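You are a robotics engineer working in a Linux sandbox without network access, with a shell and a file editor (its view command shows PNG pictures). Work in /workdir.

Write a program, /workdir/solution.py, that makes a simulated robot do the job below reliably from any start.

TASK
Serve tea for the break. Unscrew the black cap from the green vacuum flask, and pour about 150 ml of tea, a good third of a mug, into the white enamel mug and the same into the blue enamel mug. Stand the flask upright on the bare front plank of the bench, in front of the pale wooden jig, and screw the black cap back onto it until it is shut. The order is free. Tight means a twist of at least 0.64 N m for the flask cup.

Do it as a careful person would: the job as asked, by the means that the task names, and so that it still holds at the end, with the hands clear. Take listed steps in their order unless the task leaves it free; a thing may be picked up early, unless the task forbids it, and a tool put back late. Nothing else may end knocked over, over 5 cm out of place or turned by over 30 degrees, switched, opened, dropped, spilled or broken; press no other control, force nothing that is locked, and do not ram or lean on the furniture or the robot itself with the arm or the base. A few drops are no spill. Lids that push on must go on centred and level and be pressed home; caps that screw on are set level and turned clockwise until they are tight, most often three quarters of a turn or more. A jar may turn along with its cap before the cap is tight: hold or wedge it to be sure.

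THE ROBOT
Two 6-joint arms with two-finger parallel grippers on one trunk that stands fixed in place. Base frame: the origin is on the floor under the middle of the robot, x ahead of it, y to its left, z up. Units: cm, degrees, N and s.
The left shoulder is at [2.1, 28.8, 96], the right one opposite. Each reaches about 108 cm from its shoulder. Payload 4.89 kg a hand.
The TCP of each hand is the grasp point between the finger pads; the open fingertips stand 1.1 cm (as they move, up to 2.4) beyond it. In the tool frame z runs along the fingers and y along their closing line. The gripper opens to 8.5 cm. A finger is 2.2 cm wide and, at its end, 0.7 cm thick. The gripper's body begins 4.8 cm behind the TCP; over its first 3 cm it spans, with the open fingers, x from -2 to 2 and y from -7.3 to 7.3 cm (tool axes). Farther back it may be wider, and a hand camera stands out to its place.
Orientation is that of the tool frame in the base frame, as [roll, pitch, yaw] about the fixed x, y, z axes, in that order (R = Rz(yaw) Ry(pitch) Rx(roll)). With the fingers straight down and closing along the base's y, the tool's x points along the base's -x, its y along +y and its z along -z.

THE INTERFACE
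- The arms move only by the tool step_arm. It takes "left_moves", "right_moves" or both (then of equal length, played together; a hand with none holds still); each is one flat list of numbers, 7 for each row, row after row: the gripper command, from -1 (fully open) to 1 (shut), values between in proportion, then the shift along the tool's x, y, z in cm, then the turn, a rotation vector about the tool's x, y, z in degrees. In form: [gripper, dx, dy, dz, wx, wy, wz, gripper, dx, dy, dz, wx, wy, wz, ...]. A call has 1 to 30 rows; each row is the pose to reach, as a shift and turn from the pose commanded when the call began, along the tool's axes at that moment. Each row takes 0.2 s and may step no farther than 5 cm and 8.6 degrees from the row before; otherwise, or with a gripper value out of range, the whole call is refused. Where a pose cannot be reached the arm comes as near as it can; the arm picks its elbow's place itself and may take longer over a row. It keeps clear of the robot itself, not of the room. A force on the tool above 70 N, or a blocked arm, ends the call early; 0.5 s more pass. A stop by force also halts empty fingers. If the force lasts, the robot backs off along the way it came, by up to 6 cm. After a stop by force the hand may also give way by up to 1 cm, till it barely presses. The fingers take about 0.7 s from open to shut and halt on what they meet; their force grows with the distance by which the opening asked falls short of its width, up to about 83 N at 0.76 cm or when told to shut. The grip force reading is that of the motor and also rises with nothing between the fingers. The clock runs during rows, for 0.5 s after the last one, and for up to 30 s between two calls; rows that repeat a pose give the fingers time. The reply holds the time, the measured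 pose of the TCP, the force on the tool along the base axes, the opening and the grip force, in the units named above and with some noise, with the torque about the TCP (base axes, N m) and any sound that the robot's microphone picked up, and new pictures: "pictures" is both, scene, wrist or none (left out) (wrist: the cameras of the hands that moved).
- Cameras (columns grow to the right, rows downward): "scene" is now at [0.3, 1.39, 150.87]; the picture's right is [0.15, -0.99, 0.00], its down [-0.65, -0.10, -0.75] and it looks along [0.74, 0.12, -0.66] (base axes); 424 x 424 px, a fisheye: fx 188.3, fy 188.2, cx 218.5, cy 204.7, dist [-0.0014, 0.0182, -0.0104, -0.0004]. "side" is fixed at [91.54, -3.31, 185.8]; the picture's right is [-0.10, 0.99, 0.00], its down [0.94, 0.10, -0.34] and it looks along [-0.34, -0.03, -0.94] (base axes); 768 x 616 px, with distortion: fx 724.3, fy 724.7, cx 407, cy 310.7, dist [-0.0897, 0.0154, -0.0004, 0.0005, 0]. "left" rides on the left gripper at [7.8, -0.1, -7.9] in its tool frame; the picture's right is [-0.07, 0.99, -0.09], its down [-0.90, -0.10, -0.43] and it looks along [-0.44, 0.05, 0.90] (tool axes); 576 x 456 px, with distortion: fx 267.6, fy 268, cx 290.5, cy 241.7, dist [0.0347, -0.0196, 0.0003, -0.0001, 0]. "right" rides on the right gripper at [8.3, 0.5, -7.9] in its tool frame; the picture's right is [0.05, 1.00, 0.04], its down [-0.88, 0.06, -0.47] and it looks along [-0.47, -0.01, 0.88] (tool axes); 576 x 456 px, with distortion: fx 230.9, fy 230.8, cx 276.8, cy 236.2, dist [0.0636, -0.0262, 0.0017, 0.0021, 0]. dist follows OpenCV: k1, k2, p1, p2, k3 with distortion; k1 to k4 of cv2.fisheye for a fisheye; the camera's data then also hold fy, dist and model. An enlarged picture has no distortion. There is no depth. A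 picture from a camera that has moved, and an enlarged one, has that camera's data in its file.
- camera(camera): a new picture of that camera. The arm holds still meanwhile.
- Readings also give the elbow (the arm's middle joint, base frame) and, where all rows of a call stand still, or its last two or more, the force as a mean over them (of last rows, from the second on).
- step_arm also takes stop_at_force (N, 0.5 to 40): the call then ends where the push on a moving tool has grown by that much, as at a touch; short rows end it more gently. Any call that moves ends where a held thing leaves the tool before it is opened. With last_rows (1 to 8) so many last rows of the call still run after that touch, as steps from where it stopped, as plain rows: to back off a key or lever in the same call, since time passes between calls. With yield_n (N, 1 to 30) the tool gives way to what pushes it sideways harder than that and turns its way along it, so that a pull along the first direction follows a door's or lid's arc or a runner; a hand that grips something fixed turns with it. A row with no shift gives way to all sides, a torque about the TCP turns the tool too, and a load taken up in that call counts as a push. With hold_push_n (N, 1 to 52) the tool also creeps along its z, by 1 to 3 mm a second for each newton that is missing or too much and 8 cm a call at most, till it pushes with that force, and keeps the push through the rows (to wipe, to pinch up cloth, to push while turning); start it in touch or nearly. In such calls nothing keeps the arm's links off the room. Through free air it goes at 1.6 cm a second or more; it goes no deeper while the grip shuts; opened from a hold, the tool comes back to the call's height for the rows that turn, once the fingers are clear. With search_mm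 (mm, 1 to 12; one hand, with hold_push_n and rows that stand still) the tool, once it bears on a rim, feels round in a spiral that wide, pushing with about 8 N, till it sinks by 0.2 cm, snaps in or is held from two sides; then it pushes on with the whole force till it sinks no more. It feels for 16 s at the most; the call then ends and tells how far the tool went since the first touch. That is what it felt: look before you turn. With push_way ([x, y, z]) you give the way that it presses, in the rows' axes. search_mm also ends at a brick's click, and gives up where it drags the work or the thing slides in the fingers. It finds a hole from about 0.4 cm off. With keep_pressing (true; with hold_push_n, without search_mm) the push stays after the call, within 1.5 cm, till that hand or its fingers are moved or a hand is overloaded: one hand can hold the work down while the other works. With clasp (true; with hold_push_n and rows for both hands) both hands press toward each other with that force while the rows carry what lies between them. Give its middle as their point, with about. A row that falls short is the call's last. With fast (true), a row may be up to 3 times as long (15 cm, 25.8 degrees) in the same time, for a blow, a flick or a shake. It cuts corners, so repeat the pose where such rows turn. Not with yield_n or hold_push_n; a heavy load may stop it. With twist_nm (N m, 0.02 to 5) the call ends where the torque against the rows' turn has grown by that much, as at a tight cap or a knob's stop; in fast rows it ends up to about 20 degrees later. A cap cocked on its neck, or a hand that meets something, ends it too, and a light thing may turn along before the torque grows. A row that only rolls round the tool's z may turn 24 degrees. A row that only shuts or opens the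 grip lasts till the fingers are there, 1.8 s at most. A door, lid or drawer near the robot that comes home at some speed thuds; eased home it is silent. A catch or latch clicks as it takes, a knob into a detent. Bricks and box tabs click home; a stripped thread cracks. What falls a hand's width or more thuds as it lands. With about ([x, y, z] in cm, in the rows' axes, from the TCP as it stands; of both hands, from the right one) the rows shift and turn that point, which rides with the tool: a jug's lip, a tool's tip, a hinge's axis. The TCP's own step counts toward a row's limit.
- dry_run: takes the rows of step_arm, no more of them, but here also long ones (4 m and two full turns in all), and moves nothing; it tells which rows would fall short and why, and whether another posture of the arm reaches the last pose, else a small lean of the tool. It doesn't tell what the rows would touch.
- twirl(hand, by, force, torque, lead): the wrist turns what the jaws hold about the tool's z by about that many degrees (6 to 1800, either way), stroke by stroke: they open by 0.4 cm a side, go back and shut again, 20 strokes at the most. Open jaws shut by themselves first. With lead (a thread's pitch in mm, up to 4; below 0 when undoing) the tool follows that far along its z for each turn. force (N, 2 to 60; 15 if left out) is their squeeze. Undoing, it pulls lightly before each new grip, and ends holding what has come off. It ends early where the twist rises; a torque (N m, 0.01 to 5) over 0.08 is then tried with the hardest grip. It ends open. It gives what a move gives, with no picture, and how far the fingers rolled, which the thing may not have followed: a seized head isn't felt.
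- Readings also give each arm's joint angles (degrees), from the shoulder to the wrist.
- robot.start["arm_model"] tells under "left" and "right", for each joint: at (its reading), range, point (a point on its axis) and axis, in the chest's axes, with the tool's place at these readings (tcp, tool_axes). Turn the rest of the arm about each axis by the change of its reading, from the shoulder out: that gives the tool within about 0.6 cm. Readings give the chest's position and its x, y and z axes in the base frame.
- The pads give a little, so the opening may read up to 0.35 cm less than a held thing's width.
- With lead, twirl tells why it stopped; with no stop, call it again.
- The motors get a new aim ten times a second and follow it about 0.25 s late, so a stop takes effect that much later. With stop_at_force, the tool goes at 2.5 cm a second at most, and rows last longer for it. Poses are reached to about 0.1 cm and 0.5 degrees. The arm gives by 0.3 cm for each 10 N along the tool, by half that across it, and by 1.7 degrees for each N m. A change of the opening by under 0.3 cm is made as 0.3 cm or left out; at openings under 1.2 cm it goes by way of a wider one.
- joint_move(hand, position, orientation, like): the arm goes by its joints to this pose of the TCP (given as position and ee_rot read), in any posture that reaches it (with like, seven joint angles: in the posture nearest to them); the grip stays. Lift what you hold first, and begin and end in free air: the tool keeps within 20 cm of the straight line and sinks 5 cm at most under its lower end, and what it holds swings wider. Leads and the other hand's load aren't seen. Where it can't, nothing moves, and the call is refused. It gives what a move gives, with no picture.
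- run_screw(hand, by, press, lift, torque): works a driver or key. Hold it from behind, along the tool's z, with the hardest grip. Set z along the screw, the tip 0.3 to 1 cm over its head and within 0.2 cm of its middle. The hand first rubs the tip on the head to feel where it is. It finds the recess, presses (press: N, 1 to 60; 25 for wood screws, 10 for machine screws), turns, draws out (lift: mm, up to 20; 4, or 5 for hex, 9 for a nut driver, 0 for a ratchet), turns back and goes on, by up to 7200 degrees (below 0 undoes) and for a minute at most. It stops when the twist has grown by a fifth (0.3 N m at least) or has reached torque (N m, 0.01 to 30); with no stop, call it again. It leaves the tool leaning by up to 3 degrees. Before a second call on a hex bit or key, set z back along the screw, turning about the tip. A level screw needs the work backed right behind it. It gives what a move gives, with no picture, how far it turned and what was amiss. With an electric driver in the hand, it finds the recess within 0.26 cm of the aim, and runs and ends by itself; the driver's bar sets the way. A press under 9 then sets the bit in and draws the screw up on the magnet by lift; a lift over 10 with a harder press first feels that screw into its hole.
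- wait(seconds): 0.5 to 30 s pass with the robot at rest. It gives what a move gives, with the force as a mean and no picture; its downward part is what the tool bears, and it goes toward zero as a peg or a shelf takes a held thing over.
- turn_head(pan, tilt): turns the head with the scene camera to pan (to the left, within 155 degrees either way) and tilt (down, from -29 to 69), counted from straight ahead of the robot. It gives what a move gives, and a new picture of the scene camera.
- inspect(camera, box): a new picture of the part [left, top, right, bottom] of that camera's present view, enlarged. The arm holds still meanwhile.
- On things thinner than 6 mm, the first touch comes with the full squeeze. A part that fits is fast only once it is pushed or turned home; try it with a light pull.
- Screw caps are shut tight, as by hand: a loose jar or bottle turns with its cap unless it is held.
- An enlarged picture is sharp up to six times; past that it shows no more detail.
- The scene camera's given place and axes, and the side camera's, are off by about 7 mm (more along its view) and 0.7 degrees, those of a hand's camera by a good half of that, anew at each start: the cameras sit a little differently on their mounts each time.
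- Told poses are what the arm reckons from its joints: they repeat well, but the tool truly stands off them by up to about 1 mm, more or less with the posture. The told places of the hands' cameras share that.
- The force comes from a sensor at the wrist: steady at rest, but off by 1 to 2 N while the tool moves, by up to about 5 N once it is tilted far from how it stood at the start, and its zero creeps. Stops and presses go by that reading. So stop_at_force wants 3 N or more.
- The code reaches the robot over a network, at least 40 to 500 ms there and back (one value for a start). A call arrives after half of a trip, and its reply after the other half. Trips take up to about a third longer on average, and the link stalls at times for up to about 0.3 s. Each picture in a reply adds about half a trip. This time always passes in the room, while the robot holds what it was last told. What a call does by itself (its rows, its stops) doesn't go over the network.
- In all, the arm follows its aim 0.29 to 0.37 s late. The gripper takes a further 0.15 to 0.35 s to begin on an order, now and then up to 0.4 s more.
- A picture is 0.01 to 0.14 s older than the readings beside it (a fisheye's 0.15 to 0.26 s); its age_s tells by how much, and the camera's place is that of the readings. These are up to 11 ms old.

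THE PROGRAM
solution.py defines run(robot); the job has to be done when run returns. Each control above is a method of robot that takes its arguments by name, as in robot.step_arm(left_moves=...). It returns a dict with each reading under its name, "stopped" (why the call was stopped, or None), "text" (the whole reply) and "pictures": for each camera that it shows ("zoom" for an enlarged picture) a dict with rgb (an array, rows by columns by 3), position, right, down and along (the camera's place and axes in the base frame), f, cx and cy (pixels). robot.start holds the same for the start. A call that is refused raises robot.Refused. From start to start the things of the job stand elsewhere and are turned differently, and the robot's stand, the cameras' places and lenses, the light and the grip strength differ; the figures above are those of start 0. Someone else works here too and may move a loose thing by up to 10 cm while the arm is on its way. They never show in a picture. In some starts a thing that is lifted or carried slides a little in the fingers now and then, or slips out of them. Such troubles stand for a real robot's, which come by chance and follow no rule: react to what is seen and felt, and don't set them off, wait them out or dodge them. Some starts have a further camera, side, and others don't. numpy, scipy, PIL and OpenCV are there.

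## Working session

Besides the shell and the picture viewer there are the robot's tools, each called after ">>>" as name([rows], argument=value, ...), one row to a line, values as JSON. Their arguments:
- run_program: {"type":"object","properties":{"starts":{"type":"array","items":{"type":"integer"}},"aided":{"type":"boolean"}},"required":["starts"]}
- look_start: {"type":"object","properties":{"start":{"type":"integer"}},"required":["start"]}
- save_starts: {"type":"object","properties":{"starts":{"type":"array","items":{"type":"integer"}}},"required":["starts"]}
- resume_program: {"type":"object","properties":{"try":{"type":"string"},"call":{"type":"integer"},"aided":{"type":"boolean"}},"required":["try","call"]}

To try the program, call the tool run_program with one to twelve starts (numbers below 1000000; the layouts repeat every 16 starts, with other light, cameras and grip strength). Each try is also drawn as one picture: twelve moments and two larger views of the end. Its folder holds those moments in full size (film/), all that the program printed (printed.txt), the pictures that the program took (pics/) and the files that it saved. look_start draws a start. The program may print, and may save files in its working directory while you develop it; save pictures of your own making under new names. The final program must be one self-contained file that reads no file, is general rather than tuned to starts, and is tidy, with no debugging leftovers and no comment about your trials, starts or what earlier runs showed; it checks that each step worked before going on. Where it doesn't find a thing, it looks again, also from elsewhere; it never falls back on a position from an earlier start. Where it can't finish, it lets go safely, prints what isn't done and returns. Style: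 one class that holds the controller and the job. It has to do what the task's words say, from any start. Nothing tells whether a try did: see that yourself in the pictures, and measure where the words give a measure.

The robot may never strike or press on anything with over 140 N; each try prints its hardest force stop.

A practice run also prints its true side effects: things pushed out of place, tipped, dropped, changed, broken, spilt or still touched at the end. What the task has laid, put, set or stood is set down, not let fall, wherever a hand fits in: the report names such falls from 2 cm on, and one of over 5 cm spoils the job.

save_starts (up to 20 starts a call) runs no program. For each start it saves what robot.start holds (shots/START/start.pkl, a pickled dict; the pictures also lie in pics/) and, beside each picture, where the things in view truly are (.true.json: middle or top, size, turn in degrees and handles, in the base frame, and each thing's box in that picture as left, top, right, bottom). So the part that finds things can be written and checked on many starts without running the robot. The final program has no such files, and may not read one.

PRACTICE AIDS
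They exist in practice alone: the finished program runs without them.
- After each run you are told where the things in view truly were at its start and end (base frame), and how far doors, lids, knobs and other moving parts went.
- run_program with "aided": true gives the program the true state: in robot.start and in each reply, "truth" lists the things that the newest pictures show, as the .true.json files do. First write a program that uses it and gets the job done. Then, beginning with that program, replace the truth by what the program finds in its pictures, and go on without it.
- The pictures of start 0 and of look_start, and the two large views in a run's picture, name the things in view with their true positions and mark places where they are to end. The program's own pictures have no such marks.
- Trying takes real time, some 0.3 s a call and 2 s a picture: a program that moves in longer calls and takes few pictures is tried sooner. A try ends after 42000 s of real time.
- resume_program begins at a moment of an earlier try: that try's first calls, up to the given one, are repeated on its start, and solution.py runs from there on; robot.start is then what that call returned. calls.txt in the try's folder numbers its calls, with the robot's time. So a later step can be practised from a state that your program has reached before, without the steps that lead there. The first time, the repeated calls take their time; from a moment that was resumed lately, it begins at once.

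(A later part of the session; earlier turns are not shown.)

View /workdir/dev/m1.png

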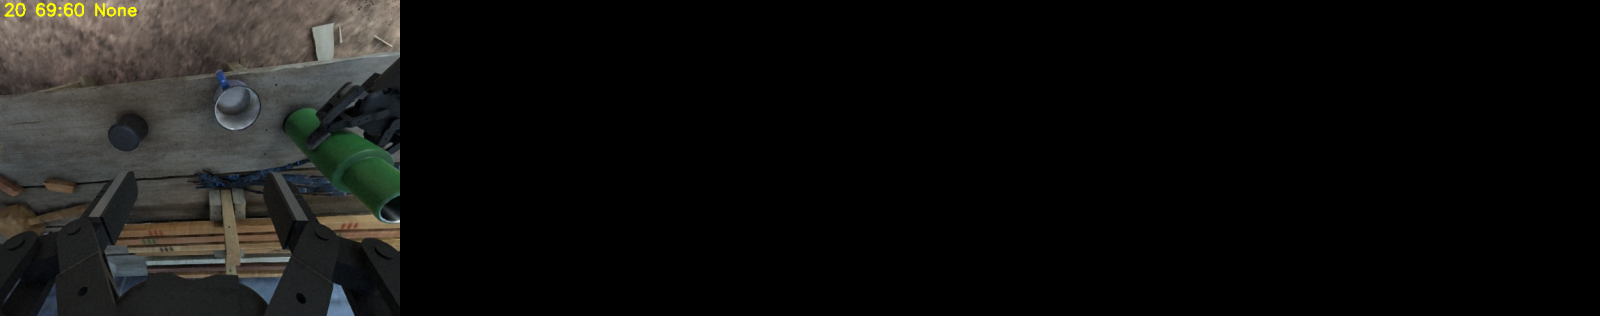

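```bash
cd /workdir/dev && wc -l tea.py && sed -n 1,420p tea.py
```

```text
1152 tea.py
"""Serve tea: open the vacuum flask, pour two mugs, cap the flask and stand it on the plank.

One hand, the holder, grips the flask from the side and pours; the other, the capper, works
the cap from above. Units are cm, degrees, N, N m, s and ml. Poses are 4 x 4 matrices in the
base frame; a flask's pose has its origin in the middle of the foot and z along its axis.
"""
import math

import cv2
import numpy as np
from numpy.linalg import inv, norm
from scipy import ndimage
from scipy.optimize import least_squares
from scipy.spatial import ConvexHull
from scipy.spatial.transform import Rotation

AHEAD, LEFT, UP = np.eye(3)
SIDE = {"left": 1, "right": -1}
OTHER = {"left": "right", "right": "left"}

# The arm: the wrist's sideways offset and links, and the stretch with bent and straight elbow.
WRIST_OFFSET, WRIST_LINK, TOOL_LENGTH = 13.4, 10.0, 24.2
EASY_STRETCH, FULL_STRETCH = 79.3, 81.5
GRIPPER = np.array([(a * x, b * y, z) for x, y, z in ((1.3, 5.3, 2.2), (2.2, 7.5, -3), (3, 7.5, -6))
                    for a in (-1, 1) for b in (-1, 1)])

# The flask's parts as (height, radius) rings about its axis, and the mug.
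BODY = [(1.35, 3.74), (18.95, 3.8), (19.25, 3.65)]
NECK = [(15.0, 2.73), (25.3, 2.73)]
CAP = [(19.9, 3.73), (26.5, 3.73)]
LIP_HEIGHT, LIP_RADIUS = NECK[1]
FOOT_RADIUS, CAP_SEAT = 3.8, CAP[0][0]
MUG_HEIGHT, MUG_DEPTH, RIM_RADIUS, WALL_RADIUS = 8.0, 7.6, 4.3, 4.05
PLANK_THICKNESS = 2.8

# The loose cap and the hollow of its mouth, as rings about its middle.
CAP_HALF = 3.3
LOOSE_CAP = [(-CAP_HALF, 3.6), (2.8, 3.25), (CAP_HALF, 2.8)]
CAP_MOUTH = [(-CAP_HALF, 2.85)]

# The tea that stays in the flask when it is held at each tilt for a few seconds.
TILTS = (66, 81.8, 83.9, 86.5, 87.8, 89.3, 91.4, 94.2, 98, 108)
KEPT = (620, 350, 296, 214, 166, 125, 72, 25, 9, 0)

# How the job is done.
SERVING, ENOUGH, UNSEEN, AMPLE = 150.0, 135.0, 25.0, 440.0
TIGHT, LEAD = 0.64, 0.3
GRIP_HEIGHT, GRIP_PITCH = 13.0, 5.0
CAP_GRIP_HEIGHT, CAP_LIFT, CAP_TURN = 23.0, 9.5, 290.0
HOVER, MUG_ROOM, PARK_HEIGHT = 1.6, 14.0, 130.0
LOOK_TILT, LOOK_TURN, DRY_TILT = 25.0, 30.0, TILTS[0]


# ---------------------------------------------------------------- geometry

def heading(angle):
    return np.array([math.cos(math.radians(angle)), math.sin(math.radians(angle)), 0.0])


def bearing(vector):
    return math.degrees(math.atan2(vector[1], vector[0]))


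def circle(count):
    return np.array([heading(360 * k / count) for k in range(count)])


def shift(vector):
    pose = np.eye(4)
    pose[:3, 3] = vector
    return pose


def turn(axis, angle):
    pose = np.eye(4)
    pose[:3, :3] = Rotation.from_rotvec(np.radians(angle) * axis).as_matrix()
    return pose


def place(pose):
    return pose[:3, 3]


def carried(pose, points):
    """Points of a thing in the base frame, when the thing is in this pose."""
    return points @ pose[:3, :3].T + place(pose)


def lathe(rings):
    return np.concatenate([circle(36) * radius + UP * height for height, radius in rings])


def rotvec(pose):
    return np.degrees(Rotation.from_matrix(pose[:3, :3]).as_rotvec())


def pointing(pitch):
    """A tool whose fingers point ahead and down by pitch, with its camera on top."""
    return turn(LEFT, 90 + pitch) @ turn(UP, 180)


def over(point, height, angle=180, pitch=90):
    """A tool at this height over a point, pointing down by pitch, with its camera toward angle."""
    return shift(point + UP * height) @ turn(UP, angle) @ pointing(pitch)


def around(point, reach, step):
    """A level grid of points about this one."""
    steps = np.arange(-reach, reach + step / 2, step)
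    return point + [(x, y, 0) for x in steps for y in steps]


def apart(point, start, end=None):
    """Level distance of a point from another one, or from a stretch."""
    offset = (point - start)[:2]
    if end is not None:
        way = (end - start)[:2]
        offset = offset - way * np.clip(offset @ way / (way @ way + 1e-9), 0, 1)
    return float(norm(offset))


def displacement(flask, other):
    """How far two poses of the flask differ, at the grip or at the lip."""
    return max(norm((flask - other) @ [0, 0, height, 1]) for height in (GRIP_HEIGHT, LIP_HEIGHT))


def eased(steps):
    """Shares of a way that start and end softly and never grow by over 1 / steps."""
    count = max(1, math.ceil(steps * math.pi / 2))
    return (1 - np.cos(np.linspace(0, math.pi, count + 1)[1:])) / 2


def glide(*poses, stride=4.0):
    """Small steps along the straight ways from each of these poses to the next."""
    legs = [(start, place(end) - place(start), rotvec(inv(start) @ end))
            for start, end in zip(poses, poses[1:])]
    lengths = [max(norm(way) / stride, norm(twist) / 7.5, 1e-3) for _, way, twist in legs]
    ends, path = np.cumsum(lengths), []
    for done in eased(ends[-1]) * ends[-1]:
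        leg = np.searchsorted(ends, done - 1e-6)
        (start, way, twist), share = legs[leg], 1 - (ends[leg] - done) / lengths[leg]
        path.append(shift(way * share) @ start @ turn(twist, share))
    return path


def brimming(tea):
    """The tilt at which the flask keeps just this much tea."""
    return np.interp(tea, KEPT[::-1], TILTS[::-1])


def pour_pose(mug, toward, tilt):
    """The flask tilted toward a mug: its foot skims the bench and its lip ends over the middle.

    While nearly upright it is also turned about its axis, so that the holder's camera sees the mug.
    """
    cos, sin = heading(tilt)[:2]
    height = max(MUG_HEIGHT + 1.5 + 5 * max(cos, 0),
                 HOVER + LIP_HEIGHT * cos + (FOOT_RADIUS - LIP_RADIUS) * sin)
    distance = np.interp(tilt, [0, LOOK_TILT, 60], [MUG_ROOM + 0.5, 21, 23])
    short = max(0.3, distance - LIP_HEIGHT * sin - LIP_RADIUS * cos)
    look = LOOK_TURN * np.interp(tilt, [LOOK_TILT, DRY_TILT], [1, 0])
    return (shift(mug) @ turn(UP, toward) @ shift([-short, 0, height]) @ turn(LEFT, tilt)
            @ shift([-LIP_RADIUS, 0, -LIP_HEIGHT]) @ turn(UP, -np.sign(toward) * (90 - look)))


# ---------------------------------------------------------------- vision

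def camera_axes(picture):
    return np.array([picture["right"], picture["down"], picture["along"]])


def project(picture, points):
    seen = (points - picture["position"]) @ camera_axes(picture).T
    x, y = (seen[..., k] / np.maximum(seen[..., 2], 1e-3) for k in (0, 1))
    k = picture.get("dist")
    if picture.get("model") == "fisheye":
        radius = np.hypot(x, y) + 1e-9
        angle = np.arctan(radius)
        scale = angle * np.polyval([*k[3::-1], 1], angle ** 2) / radius
        x, y = x * scale, y * scale
    elif k is not None:
        square = x * x + y * y
        scale = np.polyval([k[4], k[1], k[0], 1], np.minimum(square, 3))
        x, y = (x * scale + 2 * k[2] * x * y + k[3] * (square + 2 * x * x),
                y * scale + 2 * k[3] * x * y + k[2] * (square + 2 * y * y))
    return np.stack([picture["f"] * x + picture["cx"],
                     picture.get("fy", picture["f"]) * y + picture["cy"]], -1)


def unproject(picture, pixels):
    """Pixels as points on the camera's undistorted plane at distance 1."""
    lens = np.array([[picture["f"], 0, picture["cx"]],
                     [0, picture.get("fy", picture["f"]), picture["cy"]], [0, 0, 1.0]])
    model = cv2.fisheye if picture.get("model") == "fisheye" else cv2
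    dist = np.asarray(picture.get("dist", np.zeros(5)), float)
    return model.undistortPoints(np.ascontiguousarray(pixels[:, None]), lens, dist)[:, 0]


def sample(image, pixels):
    """The image at a grid of pixels; not a number outside it."""
    pixels = np.clip(pixels, -9, 9999).astype(np.float32)
    return cv2.remap(image.astype(np.float32), pixels[..., 0], pixels[..., 1], cv2.INTER_LINEAR,
                     borderValue=(math.nan,) * 3)


def shade(picture, points):
    """Log brightness at a grid of points in the room."""
    return np.log(sample(picture["rgb"][..., :2].mean(2), project(picture, points)) + 12)


def greenness(rgb):
    return (rgb[..., 1] - np.maximum(rgb[..., 0], rgb[..., 2])) / (rgb[..., 1] + 10)


def green_outline(picture):
    """The sharp parts of the largest green patch's outline, on the camera's plane, or None."""
    rgb = cv2.GaussianBlur(picture["rgb"].astype(np.float32), (0, 0), 0.8)
    cast = rgb[greenness(rgb) < 0.1].mean(0)
    green = greenness(rgb * cast.mean() / cast)
    labels, count = ndimage.label(ndimage.binary_opening(green > 0.2, iterations=2))
    sizes = np.bincount(labels.ravel())[1:]
    if not count or sizes.max() < 150:
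        return None
    core = labels == sizes.argmax() + 1
    patches = ndimage.binary_opening(green > 0.35 * np.median(green[core]), iterations=2)
    labels = ndimage.label(cv2.morphologyEx(np.uint8(patches), cv2.MORPH_CLOSE, np.ones((5, 5))))[0]
    patch = np.uint8(labels == np.bincount(labels[core]).argmax())
    contours = cv2.findContours(patch, cv2.RETR_EXTERNAL, cv2.CHAIN_APPROX_NONE)[0]
    pixels = max(contours, key=len)[:, 0].astype(float)
    outward = ndimage.gaussian_filter1d(pixels, 4, axis=0, order=1, mode="wrap")[:, ::-1] * [-1, 1]
    outward /= norm(outward, axis=1, keepdims=True) + 1e-9
    steps = np.arange(-1.5, 2.5 + 0.012 * math.sqrt(patch.sum()), 0.25)
    colours = sample(rgb, pixels[:, None] + steps[:, None] * outward[:, None])
    jumps = norm(colours[:, 4:] - colours[:, :-4], axis=2)
    sharp = jumps.max(1) > 0.3 * np.percentile(np.nan_to_num(jumps.max(1)), 80)
    pixels = (pixels + steps[2 + jumps.argmax(1), None] * outward)[sharp]
    return unproject(picture, pixels[::1 + len(pixels) // 300]) if len(pixels) > 30 else None


def outline_gaps(picture, outline, flask, capped, body=BODY):
    """Pixels by which an outline lies outside the flask's green."""
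    def outside(rings):
        seen = (carried(flask, lathe(rings)) - picture["position"]) @ camera_axes(picture).T
        sides = ConvexHull(seen[:, :2] / np.maximum(seen[:, 2:], 0.3)).equations
        return (outline @ sides[:, :2].T + sides[:, 2]).max(1) * picture["f"]

    gaps = np.minimum(outside(body), outside(NECK))
    return np.maximum(gaps, -outside(CAP)) if capped else gaps


def robust_fit(gaps, guess, tolerance):
    """The values near guess that close most of the gaps, and the share of gaps that they close."""
    change = np.zeros(len(guess))
    for scale in (3 * tolerance, tolerance / 2):
        change = least_squares(lambda change: gaps(guess + change), change,
                               loss="cauchy", f_scale=scale, max_nfev=20).x
    return guess + change, np.mean(np.abs(gaps(guess + change)) < tolerance)


def find_flask(picture, capped, *guesses):
    """The foot of the flask where it stands upright in the picture, or None."""
    outline = green_outline(picture)
    if outline is None:
        return None
    rays = np.c_[outline, np.ones(len(outline))] @ camera_axes(picture)
    right, left = np.percentile([bearing(ray) for ray in rays], [5, 95])
    distance = BODY[0][1] / heading((left - right) / 2)[1]
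    slope = np.max(rays[:, 2] / norm(rays[:, :2], axis=1))
    top = picture["position"] + distance * (heading((left + right) / 2) + slope * UP)
    fits = [robust_fit(lambda foot: outline_gaps(picture, outline, shift(foot), capped), guess, 2)
            for guess in (top - UP * (BODY[2][0] if capped else LIP_HEIGHT), *guesses)]
    foot, share = max(fits, key=lambda fit: fit[1])
    return foot if share > 0.45 else None


def find_held_flask(picture, tool, capped):
    """The pose of a flask between the pads, where it may have slid and swivelled, or None."""
    def seated(values):
        x, y, height, swivel = values
        return (tool @ inv(pointing(GRIP_PITCH)) @ shift([x, y, 0]) @ turn(LEFT, swivel)
                @ shift(-UP * height))

    def gaps(values):
        footless = [(-30, BODY[0][1]), *BODY[1:]]
        return outline_gaps(picture, outline, seated(values), capped, footless)

    outline = green_outline(picture)
    if outline is None:
        return None
    for swivels, count, needed in (([0], 1, 0.6), (range(-32, 33, 4), 6, 0.42)):
        guesses = [(0, 0, height, swivel) for height in np.arange(10, 20, 0.5) for swivel in swivels]
        guesses.sort(key=lambda guess: np.log1p(gaps(guess) ** 2 / 25).sum())
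        fits = [least_squares(gaps, guess, loss="cauchy", max_nfev=25) for guess in guesses[:count]]
        # Shadows and fingers may cut into the green, but nothing adds to it.
        fit = max(fits, key=lambda fit: np.sum(np.abs(fit.fun) < 2) - np.sum(fit.fun > 2))
        if np.mean(np.abs(fit.fun) < 2) > needed:
            return seated(fit.x)
    return None


def without(picture, *solids):
    """The picture with these solids, each given by its corners, blanked out."""
    rgb = picture["rgb"].astype(np.float32)
    for corners in solids:
        pixels = np.clip(project(picture, corners), -9999, 9999).astype(np.int32)
        cv2.fillConvexPoly(rgb, cv2.convexHull(pixels), (math.nan,) * 3)
    return {**picture, "rgb": rgb}


def find_rims(picture, middle, reach):
    """Scores and middles of mug rims (dark rings, white within) around middle, the best first.

    The farther from middle a rim lies, the more of it has to be in view.
    """
    cell, border = 0.15, 34
    x, y = np.mgrid[-reach - 5:reach + 5:cell, -reach - 5:reach + 5:cell]
    points = middle + np.stack([x, y, 0 * x], -1)
    top, size = shade(picture, points), len(x) - 2 * border

    def beside(offset):
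        row, column = border + np.round(offset[:2] / cell).astype(int)
        return top[row:row + size, column:column + size]

    votes = []
    for way in circle(40):
        ring = np.minimum(beside(way * (RIM_RADIUS - 0.08)), beside(way * (RIM_RADIUS + 0.08)))
        inner, outer = (np.clip((beside(way * radius) - ring) / 0.35, -0.3, 1)
                        for radius in (RIM_RADIUS - 0.45, RIM_RADIUS + 0.45))
        votes.append(0.6 * inner + 0.4 * outer)
    needed = np.interp(np.hypot(x, y)[border:-border, border:-border], [2, 3], [10, 28])
    score = np.nansum(votes, 0) / np.maximum(np.isfinite(votes).sum(0), needed)
    peaks = np.argwhere((score == ndimage.maximum_filter(score, 140)) & (score > 0.42))
    return sorted(((score[i, j], points[i + border, j + border]) for i, j in peaks), key=lambda p: -p[0])


def fit_rim(picture, middle):
    """The exact middle of a rim that lies near the given one."""
    ways, radii = circle(90), RIM_RADIUS + np.arange(-0.8, 0.81, 0.05)
    rays = ndimage.gaussian_filter1d(shade(picture, middle + ways[:, None] * radii[:, None]), 1.2)
    darkness = np.nan_to_num(np.minimum(rays[:, :-12], rays[:, 12:]) - rays[:, 6:-6])
    ring = (ways * radii[6 + darkness.argmax(1), None])[darkness.max(1) > 0.12, :2]

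    def gaps(values):
        return np.r_[norm(ring - values[:2], axis=1) - RIM_RADIUS - values[2], values[2]]

    values = robust_fit(gaps, np.zeros(3), 0.1)[0]
    return middle + [values[0], values[1], 0]


def tea_volume(picture, rim):
    """The tea in a mug, from where its far wall turns from white to brown; 0 if none shows."""
    away = bearing(rim - picture["position"])
    ways, depths = np.array([heading(away + a) for a in range(-30, 31, 2)]), np.arange(0.3, 7.6, 0.05)
    points = rim + ways[:, None] * WALL_RADIUS - depths[:, None] * UP
    sights = picture["position"] - points
    crossings = points + sights * (depths / sights[..., 2])[..., None]
    wall = sample(picture["rgb"], project(picture, points))
    wall[norm(crossings - rim, axis=2) > WALL_RADIUS] = math.nan
    wall = ndimage.gaussian_filter1d(wall, 1, axis=1)
    brown = (wall[..., 0] - wall[..., 2]) / (wall[..., 0] + wall[..., 2] + 10)
    levels = []
    for browning, blue in zip(np.nan_to_num(brown[:, 10:] - brown[:, :-10]), wall[..., 2]):
        if browning.max() > 0.12:
            drop = np.nan_to_num(blue[3:-7] - blue[7:-3]) * (browning > browning.max() / 2)
            levels.append(MUG_DEPTH - depths[5 + drop.argmax()])
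    return math.pi * WALL_RADIUS ** 2 * np.median(levels) if len(levels) > 8 else 0.0


def find_front_edge(picture, foot):
    """A point on the front edge of the plank on which foot stands, and the way inward from it."""
    depth, along = np.mgrid[-34:-1:0.25, -45:45:1.0]
    underside = foot - UP * PLANK_THICKNESS
    options = []
    for angle in np.arange(-20, 20.1, 0.5):
        strip = shade(picture, underside + depth[..., None] * heading(angle)
                      + along[..., None] * heading(angle + 90))
        jumps = np.nan_to_num(np.clip(strip[4:] - strip[:-4], 0, 1)).mean(1)
        options.append((jumps.max(), angle, depth[2 + jumps.argmax(), 0]))
    jump, angle, offset = max(options)
    return (foot + offset * heading(angle), heading(angle)) if jump > 0.25 else None


def spokes(picture, points):
    """For each point, 40 ways out from it across the line of sight."""
    sights = points - picture["position"]
    across = np.cross(sights, picture["down"])
    axes = np.stack([across, np.cross(sights, across)], -2)
    return circle(40)[:, :2] @ (axes / norm(axes, axis=-1, keepdims=True))


def contrast(picture, middles, inner, outer, step):
    """For each middle, the share of its inner points that are darker by step than its outer ones."""
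    jumps = shade(picture, middles[:, None] + outer) - shade(picture, middles[:, None] + inner)
    return np.nan_to_num(np.clip(jumps / step, -0.3, 1)).mean(1)


def fit_cap(picture, middle):
    """Score and pose of a loose cap that stands on either end, or lies, near middle."""
    ways, sight, middles = spokes(picture, middle), middle - picture["position"], around(middle, 2, 0.25)
    shapes = [(np.eye(4), LOOSE_CAP), (turn(LEFT, 180), CAP_MOUTH)]
    shapes += [(shift(UP * 0.3) @ turn(heading(angle), 90), LOOSE_CAP) for angle in range(0, 360, 8)]
    fits = []
    for pose, rings in shapes:
        points = carried(pose, lathe(rings))
        seen = points @ ways[[0, 10]].T / (1 + points @ sight / (sight @ sight))[:, None]
        sides = ConvexHull(seen).equations
        outline = ways / (circle(40)[:, :2] @ sides[:, :2].T / -sides[:, 2]).max(1)[:, None]
        scores = contrast(picture, middles, 0.93 * outline, 1.07 * outline, 0.45)
        fits.append((scores.max(), shift(middles[scores.argmax()]) @ pose))
    return max(fits, key=lambda fit: fit[0])


def find_cap(picture, spots):
    """Score and pose of the dark patch that is most like the cap, at one of these spots."""
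    ways = spokes(picture, spots)
    darkness = sum(contrast(picture, spots, radius * ways, 5.2 * ways, 0.8) for radius in (1.5, 3.2))
    best = spots[darkness.argmax()]
    second = spots[(darkness * (norm(spots - best, axis=1) > 3)).argmax()]
    return max(fit_cap(picture, best), fit_cap(picture, second), key=lambda fit: fit[0])
```

```bash
cd /workdir/dev && sed -n 420,800p tea.py
```

```text
# ---------------------------------------------------------------- controller and job

class TeaServer:
    def __init__(self, robot):
        self.robot = robot
        self.now = robot.start
        self.grip = {"left": -1, "right": -1}
        chest = np.array(self.now["chest axes"]).T
        self.bases = {hand: self.now["chest position"] + chest @ self.now["arm_model"][hand]["point"][0]
                      for hand in SIDE}
        self.holder = self.capper = None
        self.camera_error = None            # of the holder's camera, in its tool's axes
        self.foot = None                    # where the flask last stood
        self.mugs = {}                      # the middles of their feet, under "left" and "right"
        self.edge = self.inward = None      # the plank's front edge
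        self.hold = None                    # the holder's pose in the frame of the held flask
        self.secure = False                 # whether the flask is held just as it was gripped
        self.leaning = None                 # pour_pose's arguments while the flask is tilted
        self.tea = AMPLE                    # the most that the flask is taken to hold
        self.capped = True                  # whether the cap is on the neck
        self.rest = None                    # the cap's place on the plank during the pouring
        self.resting = False                # whether the capper holds it there

    # ------------------------------------------------------------ arms

    def call(self, control, **arguments):
        self.now = getattr(self.robot, control)(**arguments)
        return self.now["stopped"]

    def tool(self, hand):
        pose = shift(self.now[f"{hand}_position"])
        pose[:3, :3] = Rotation.from_euler("xyz", self.now[f"{hand}_ee_rot"], degrees=True).as_matrix()
        return pose

    def follow(self, hand, poses, **options):
        """Take the tool through the poses; returns why it stopped early, if it did."""
        start = self.tool(hand)
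        for first in range(0, len(poses), 30):
            part = poses[first:first + 30]
            rows = [[self.grip[hand], *place(step), *rotvec(step)] for step in inv(start) @ part]
            if self.call("step_arm", **{f"{hand}_moves": np.ravel(rows).tolist()}, **options):
                return self.now["stopped"]
            start = part[-1]
        return None

    def move(self, hand, *poses, stride=4.0):
        """Go through these poses in free air, and make sure of being at the last."""
        for route in (poses, poses[-1:], poses[-1:]):
            stopped = self.follow(hand, glide(self.tool(hand), *route, stride=stride))
            if stopped:
                raise RuntimeError(f"the {hand} hand was stopped: {stopped}")
            if norm(place(self.tool(hand)) - place(poses[-1])) < 0.5:
                return
        raise RuntimeError(f"the {hand} hand cannot reach its aim")

    def probe(self, hand, way, stride=0.5, force=4):
        """Go this way gently; tells whether something stopped the hand."""
        shares = np.linspace(0, 1, math.ceil(norm(way) / stride) + 1)[1:]
        poses = [shift(way * share) @ self.tool(hand) for share in shares]
        return bool(self.follow(hand, poses, stop_at_force=force))

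    def lower(self, hand, drop):
        """Sink by about this much, the last bit very gently; tells whether something bore the hand."""
        return self.probe(hand, -UP * max(0, drop - 0.5)) or self.probe(hand, -UP * 2.2, 0.15)

    def set_grip(self, hand, grip):
        self.grip[hand] = grip
        self.follow(hand, [self.tool(hand)])

    def park(self, hand):
        """Open a hand that points down, and raise it out of the way and of the head's view."""
        if self.grip[hand] > -1:
            self.set_grip(hand, -1)
        home, start = over(np.array([45, 35 * SIDE[hand], 0]), PARK_HEIGHT), self.tool(hand)
        if norm(place(home) - place(start)) > 1:
            self.move(hand, shift(UP * max(0, PARK_HEIGHT - 21 - start[2, 3])) @ start, home)

    def grips(self, hand):
        """Whether the shut fingers have something as wide as the flask or its cap between them."""
        return 6.2 < self.now[f"{hand}_opening"] < 8.0

    def strain(self, hand, pose):
        """A cost that is 0 while elbow and wrist are well bent in this pose, and grows as they straighten."""
        fingers = pose[:3, 2]
        wrist = place(pose) - TOOL_LENGTH * fingers - self.bases[hand]
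        swing = math.degrees(math.asin(WRIST_OFFSET / max(WRIST_OFFSET, norm(wrist[:2]))))
        across = heading(bearing(wrist) + SIDE[hand] * swing + 90)
        link = np.cross(fingers, across) * (1 if hand == self.holder else -1)
        bend = norm(link) + 1e-9
        stretch = norm(np.cross(wrist + WRIST_LINK * link / bend, across))
        if stretch > FULL_STRETCH:
            return math.inf
        return (max(0, stretch - EASY_STRETCH) / 0.4) ** 2 + (max(0, 0.6 - bend) / 0.09) ** 2

    # ------------------------------------------------------------ looking

    def zoom(self, scene, point, half):
        """An enlarged part of the scene picture."""
        u, v = np.clip(project(scene, point), half, len(scene["rgb"]) - half)
        box = [int(u - half), int(v - half), int(u + half), int(v + half)]
        return self.robot.inspect(camera="scene", box=box)["pictures"]["zoom"]

    def survey(self):
        """Find the flask, the plank's edge and both mugs with the head's camera."""
        for pan, tilt in ((0, 38), (15, 45), (-15, 30)):
            self.call("turn_head", pan=pan, tilt=tilt)
            scene = self.now["pictures"]["scene"]
            wide = self.zoom(scene, np.add(scene["position"], scene["along"]), 120)
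            foot = find_flask(wide, self.capped)
            if foot is not None:
                foot = find_flask(self.zoom(scene, foot + UP * GRIP_HEIGHT, 36), self.capped)
            edge = None if foot is None else find_front_edge(wide, foot)
            if edge is None:
                continue
            self.foot, (self.edge, self.inward) = foot, edge
            rims, mugs = [], []
            for y in (-48, -16, 16, 48):
                middle = self.on_plank(14, y) + UP * MUG_HEIGHT
                rims += find_rims(self.zoom(scene, middle, 45), middle, 18)
            for _, rim in sorted(rims, key=lambda found: -found[0]):
                if self.depth(rim) > 0 and all(apart(rim, mug) > 11 for mug in mugs):
                    mugs.append(rim - UP * MUG_HEIGHT)
            if len(mugs) >= 2:
                self.mugs = dict(zip(("right", "left"), sorted(mugs[:2], key=lambda mug: mug[1])))
                return
        raise RuntimeError("the flask and the two mugs are not all to be seen")

    def snapshot(self):
        """A new picture of the holder's camera, with its place corrected."""
        picture = dict(self.robot.camera(camera=self.holder)["pictures"][self.holder])
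        error = np.zeros(3) if self.camera_error is None else self.camera_error
        picture["position"] = picture["position"] + self.tool(self.holder)[:3, :3] @ error
        return picture

    def past_flask(self, picture):
        """What the holder's camera sees beside the gripper and the flask."""
        flask = shift(self.foot) if self.hold is None else self.flask()
        parts = (BODY, CAP if self.capped else NECK)
        return without(picture, carried(self.tool(self.holder), GRIPPER),
                       *(carried(flask, lathe(rings) * 1.02) for rings in parts))

    def watch_mugs(self, picture):
        """Renew the places of the mugs that this picture shows from near by; returns their names."""
        picture, seen = self.past_flask(picture), []
        for name, mug in self.mugs.items():
            if apart(mug, picture["position"]) < 36 and self.camera_error is not None:
                rims = [rim for score, rim in find_rims(picture, mug + UP * MUG_HEIGHT, 12)
                        if score > 0.66 and apart(rim, mug) < apart(rim, self.mugs[OTHER[name]])]
                if rims:
                    self.mugs[name] = fit_rim(picture, rims[0]) - UP * MUG_HEIGHT
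                    seen.append(name)
        return seen

    def sight_flask(self):
        """Renew the place of the standing flask by the holder's camera; returns by how much."""
        picture = self.snapshot()
        foot = find_flask(picture, self.capped, self.foot)
        if foot is None:
            return math.inf
        change, self.foot = apart(foot, self.foot), foot
        for point in (self.edge, *self.mugs.values()):
            point[2] = foot[2]
        self.watch_mugs(picture)
        return change

    def calibrate(self):
        """Learn how the holder's camera sits, from where it sees the flask with the hand swung."""
        axes, feet = [], []
        for swing, roll in ((-18, 20), (0, -20), (18, 20), (0, 0)):
            self.move(self.holder, self.facing(self.foot) @ turn(UP, swing)
                      @ shift([-7.5, 0, GRIP_HEIGHT + 2]) @ pointing(GRIP_PITCH) @ turn(UP, roll))
            axes.append(np.c_[np.eye(3), -self.tool(self.holder)[:3, :3]])
            feet.append(find_flask(self.snapshot(), self.capped, self.foot))
            if feet[-1] is None or apart(feet[-1], self.foot) > 1.5:
                return
        values, scatter = np.linalg.lstsq(np.vstack(axes), np.hstack(feet), rcond=None)[:2]
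        if scatter[0] < 0.2:
            self.camera_error = values[3:]

    def check_hold(self):
        """See how the flask sits in the fingers, and note it if it has slid; returns the picture."""
        picture = self.snapshot()
        seen = find_held_flask(picture, self.tool(self.holder), self.capped)
        if not self.grips(self.holder):
            self.release_flask()
            raise RuntimeError("the flask has slipped out of the fingers")
        if seen is not None and displacement(seen, self.flask()) > 0.6:
            self.hold, self.secure = inv(seen) @ self.tool(self.holder), False
        return picture

    # ------------------------------------------------------------ planning

    def flask(self):
        return self.tool(self.holder) @ inv(self.hold)

    def tilt(self):
        return math.degrees(math.acos(min(1, self.flask()[2, 2])))

    def depth(self, point):
        """How far a point lies behind the plank's front edge."""
        return (point - self.edge) @ self.inward

    def on_plank(self, depth, y):
        along = np.cross(UP, self.inward)
        point = self.edge + depth * self.inward
        return point + along * (y - point[1]) / along[1]

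    def outward(self, point):
        """How far a point lies beyond the mugs, on the capper's side."""
        return SIDE[self.capper] * (point - self.mugs[self.capper])[1]

    def room(self, start, end=None):
        return min(apart(mug, start, end) for mug in self.mugs.values())

    def facing(self, foot):
        """An upright flask with its x along the way that the holder's fingers best point."""
        return shift(foot) @ turn(UP, 0.8 * bearing(foot - self.bases[self.holder]))

    def holder_strain(self, flask):
        hold = shift(UP * GRIP_HEIGHT) @ pointing(GRIP_PITCH) if self.hold is None else self.hold
        return self.strain(self.holder, flask @ hold)

    def passes_mugs(self, start, end):
        """Whether the flask can skim the bench from start to end without nearing a mug."""
        return all(apart(mug, start, end) > min(MUG_ROOM - 1, apart(mug, start) - 0.3)
                   for mug in self.mugs.values())

    def best_spot(self, cost):
        """The least cost of the places on and just before the plank, and that place."""
        spots = [self.on_plank(depth, y) for depth in range(-6, 15) for y in range(-76, 77, 2)]
        return min(((cost(spot), spot) for spot in spots), key=lambda option: option[0])

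    def flask_spot(self, start, purpose):
        """Cost and place to bring the flask to; purpose gives what a place costs for the next step."""
        def cost(spot):
            if self.room(spot) < MUG_ROOM - 1:
                return math.inf
            return (purpose(spot) + self.holder_strain(self.facing(spot))
                    + max(0, 10 - self.depth(spot)) ** 2 / 5 + max(0, MUG_ROOM + 2 - self.room(spot))
                    + 0.05 * apart(spot, start) + (0 if self.passes_mugs(start, spot) else 20))

        return self.best_spot(cost)

    def for_standing(self, spot):
        return 0 if self.depth(spot) > 7.5 else math.inf

    def for_capping(self, spot):
        if self.outward(spot) > -3:
            return math.inf
        return self.strain(self.capper, over(spot, CAP_GRIP_HEIGHT + CAP_LIFT))

    def cap_spot(self):
        """Cost and place to rest the cap: on the capper's side, out of the pouring's way."""
        def cost(spot):
            if self.depth(spot) < 6 or self.outward(spot) < 21:
                return math.inf
            return (self.strain(self.capper, over(spot, 16)) + abs(13 - self.depth(spot))
                    + 0.1 * abs(self.outward(spot) - 24))

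        return self.best_spot(cost)

    def pour_way(self, name, start):
        """Cost and heading in which to tilt the flask, from between the mugs, toward this one."""
        mug, other = self.mugs[name], self.mugs[OTHER[name]]

        def cost(toward):
            poses = [pour_pose(mug, toward, tilt) for tilt in (0, LOOK_TILT, 35, 45, 55, DRY_TILT, 100)]
            stand, tail = place(poses[0]), place(poses[-1])
            hand = (mug + tail) / 2
            room = min(apart(other, stand, tail), apart(other, hand, hand - 30 * poses[-1][:3, 0]))
            if room < MUG_ROOM - 1.5 or self.depth(tail) > 26:
                return math.inf
            askew = bearing(poses[1][:3, 0]) - bearing(self.facing(stand)[:3, 0])
            return (max(0, 6 - self.depth(stand)) + max(0, MUG_ROOM + 1 - room) + (askew / 30) ** 2
                    + max(map(self.holder_strain, poses)) + (0 if self.passes_mugs(start, stand) else 20))

        return min((cost(toward), toward) for toward in SIDE[name] * np.arange(30, 151, 3))

    @staticmethod
    def chosen(option, what):
        cost, choice = option
        if cost == math.inf:
            raise RuntimeError(f"there is no reachable {what}")
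        return choice

    def choose_hands(self):
        """Give the flask to the hand for which capping and both pours come easier."""
        costs = {}
        for self.holder, self.capper in OTHER.items():
            cost, spot = self.flask_spot(self.foot, self.for_capping)
            costs[self.holder] = (cost + self.cap_spot()[0]
                                  + sum(self.pour_way(name, spot)[0] for name in self.mugs))
        self.holder = self.chosen(min((cost, hand) for hand, cost in costs.items()), "way to do the job")
        self.capper = OTHER[self.holder]

    # ------------------------------------------------------------ the flask

    def take_flask(self):
        """Near the standing flask in steps, looking at each, and grip it."""
        steps = (18, 7.5, 0)
        step = 0
        for _ in range(16):
            grasp = shift([-steps[step], 0, GRIP_HEIGHT + steps[step] / 6]) @ pointing(GRIP_PITCH)
            self.move(self.holder, self.facing(self.foot) @ grasp, stride=1.5 if step == 2 else 4)
            change = self.sight_flask()
            if step == 1 and change < 2 and self.camera_error is None:
                self.calibrate()
            elif change > (4, 2, 0.7)[step]:
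                self.move(self.holder, self.tool(self.holder) @ shift(UP * (steps[step] - steps[0])))
                step = 0
                if change == math.inf:
                    self.look_around()
            elif step < 2:
                step += 1
            else:
                self.set_grip(self.holder, 1)
                if self.grips(self.holder):
                    foot = place(inv(self.tool(self.holder)) @ shift(self.foot)) * [1, 0, 1]
                    self.hold, self.secure = pointing(GRIP_PITCH) @ shift(-foot), True
                    return
                self.set_grip(self.holder, -1)
                step = 0
        raise RuntimeError("the flask could not be gripped")

    def look_around(self):
        """Take the empty holder out of the head's view and find everything anew."""
        self.move(self.holder, shift(UP * 10) @ self.tool(self.holder))
        self.move(self.holder, shift([52, 55 * SIDE[self.holder], self.foot[2] + 25]) @ pointing(GRIP_PITCH))
        self.survey()

    def guide(self, flasks):
        """Take the flask through these poses, then look; returns the picture."""
        stopped = self.follow(self.holder, [flask @ self.hold for flask in flasks])
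        if stopped or displacement(self.flask(), flasks[-1]) > 1:
            self.secure = False
        return self.check_hold()

    def carry(self, goal):
        """Carry the upright flask just above the bench, or over the mugs where they are in the way."""
        start = self.flask()
        height = HOVER if self.passes_mugs(place(start), place(goal)) else MUG_HEIGHT + 3
        lifted, arrived = (shift(UP * (self.foot[2] + height - pose[2, 3])) @ pose for pose in (start, goal))
        if start[2, 3] < lifted[2, 3] - 0.5:
            self.guide(glide(start, lifted, stride=height / 3))
        if self.flask()[2, 3] > lifted[2, 3] - 0.6:
            self.watch_mugs(self.guide(glide(self.flask(), arrived, stride=3)))

    def lean(self, mug, toward, tilt, pause=0):
        """Tilt the flask along its pouring path, after so many rows; returns the picture from there."""
        before = self.tilt()
        self.leaning = (mug, toward) if tilt else None
        path = glide(self.flask(), pour_pose(mug, toward, before), stride=1.5)
        path += [pour_pose(mug, toward, before + (tilt - before) * share)
                 for share in (*[0] * pause, *eased(abs(tilt - before) / 6))]
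        return self.guide(path)

    def bring(self, purpose):
        spot = self.chosen(self.flask_spot(place(self.flask()), purpose), "place for the flask")
        self.carry(self.facing(spot))

    def set_down(self):
        """Lower the flask; tells whether it stands upright on the bench."""
        borne = self.lower(self.holder, self.flask()[2, 3] - self.foot[2])
        self.check_hold()
        return borne and self.tilt() < 4 and self.flask()[2, 3] < self.foot[2] + 1.3

    def release_flask(self):
        self.foot = np.r_[place(self.tool(self.holder))[:2], self.foot[2]]
        self.hold, self.leaning, self.secure = None, None, False
        self.set_grip(self.holder, -1)
        self.move(self.holder, self.tool(self.holder) @ shift(UP * -14), stride=2)

    def stand_flask(self, least_depth=FOOT_RADIUS - 1):
        """Stand the flask on the plank, let go and draw back."""
        for _ in range(8):
            if self.leaning:
                self.lean(*self.leaning, 0)
            elif self.tilt() > 4 or self.depth(place(self.flask())) < least_depth:
                self.bring(self.for_standing)
```

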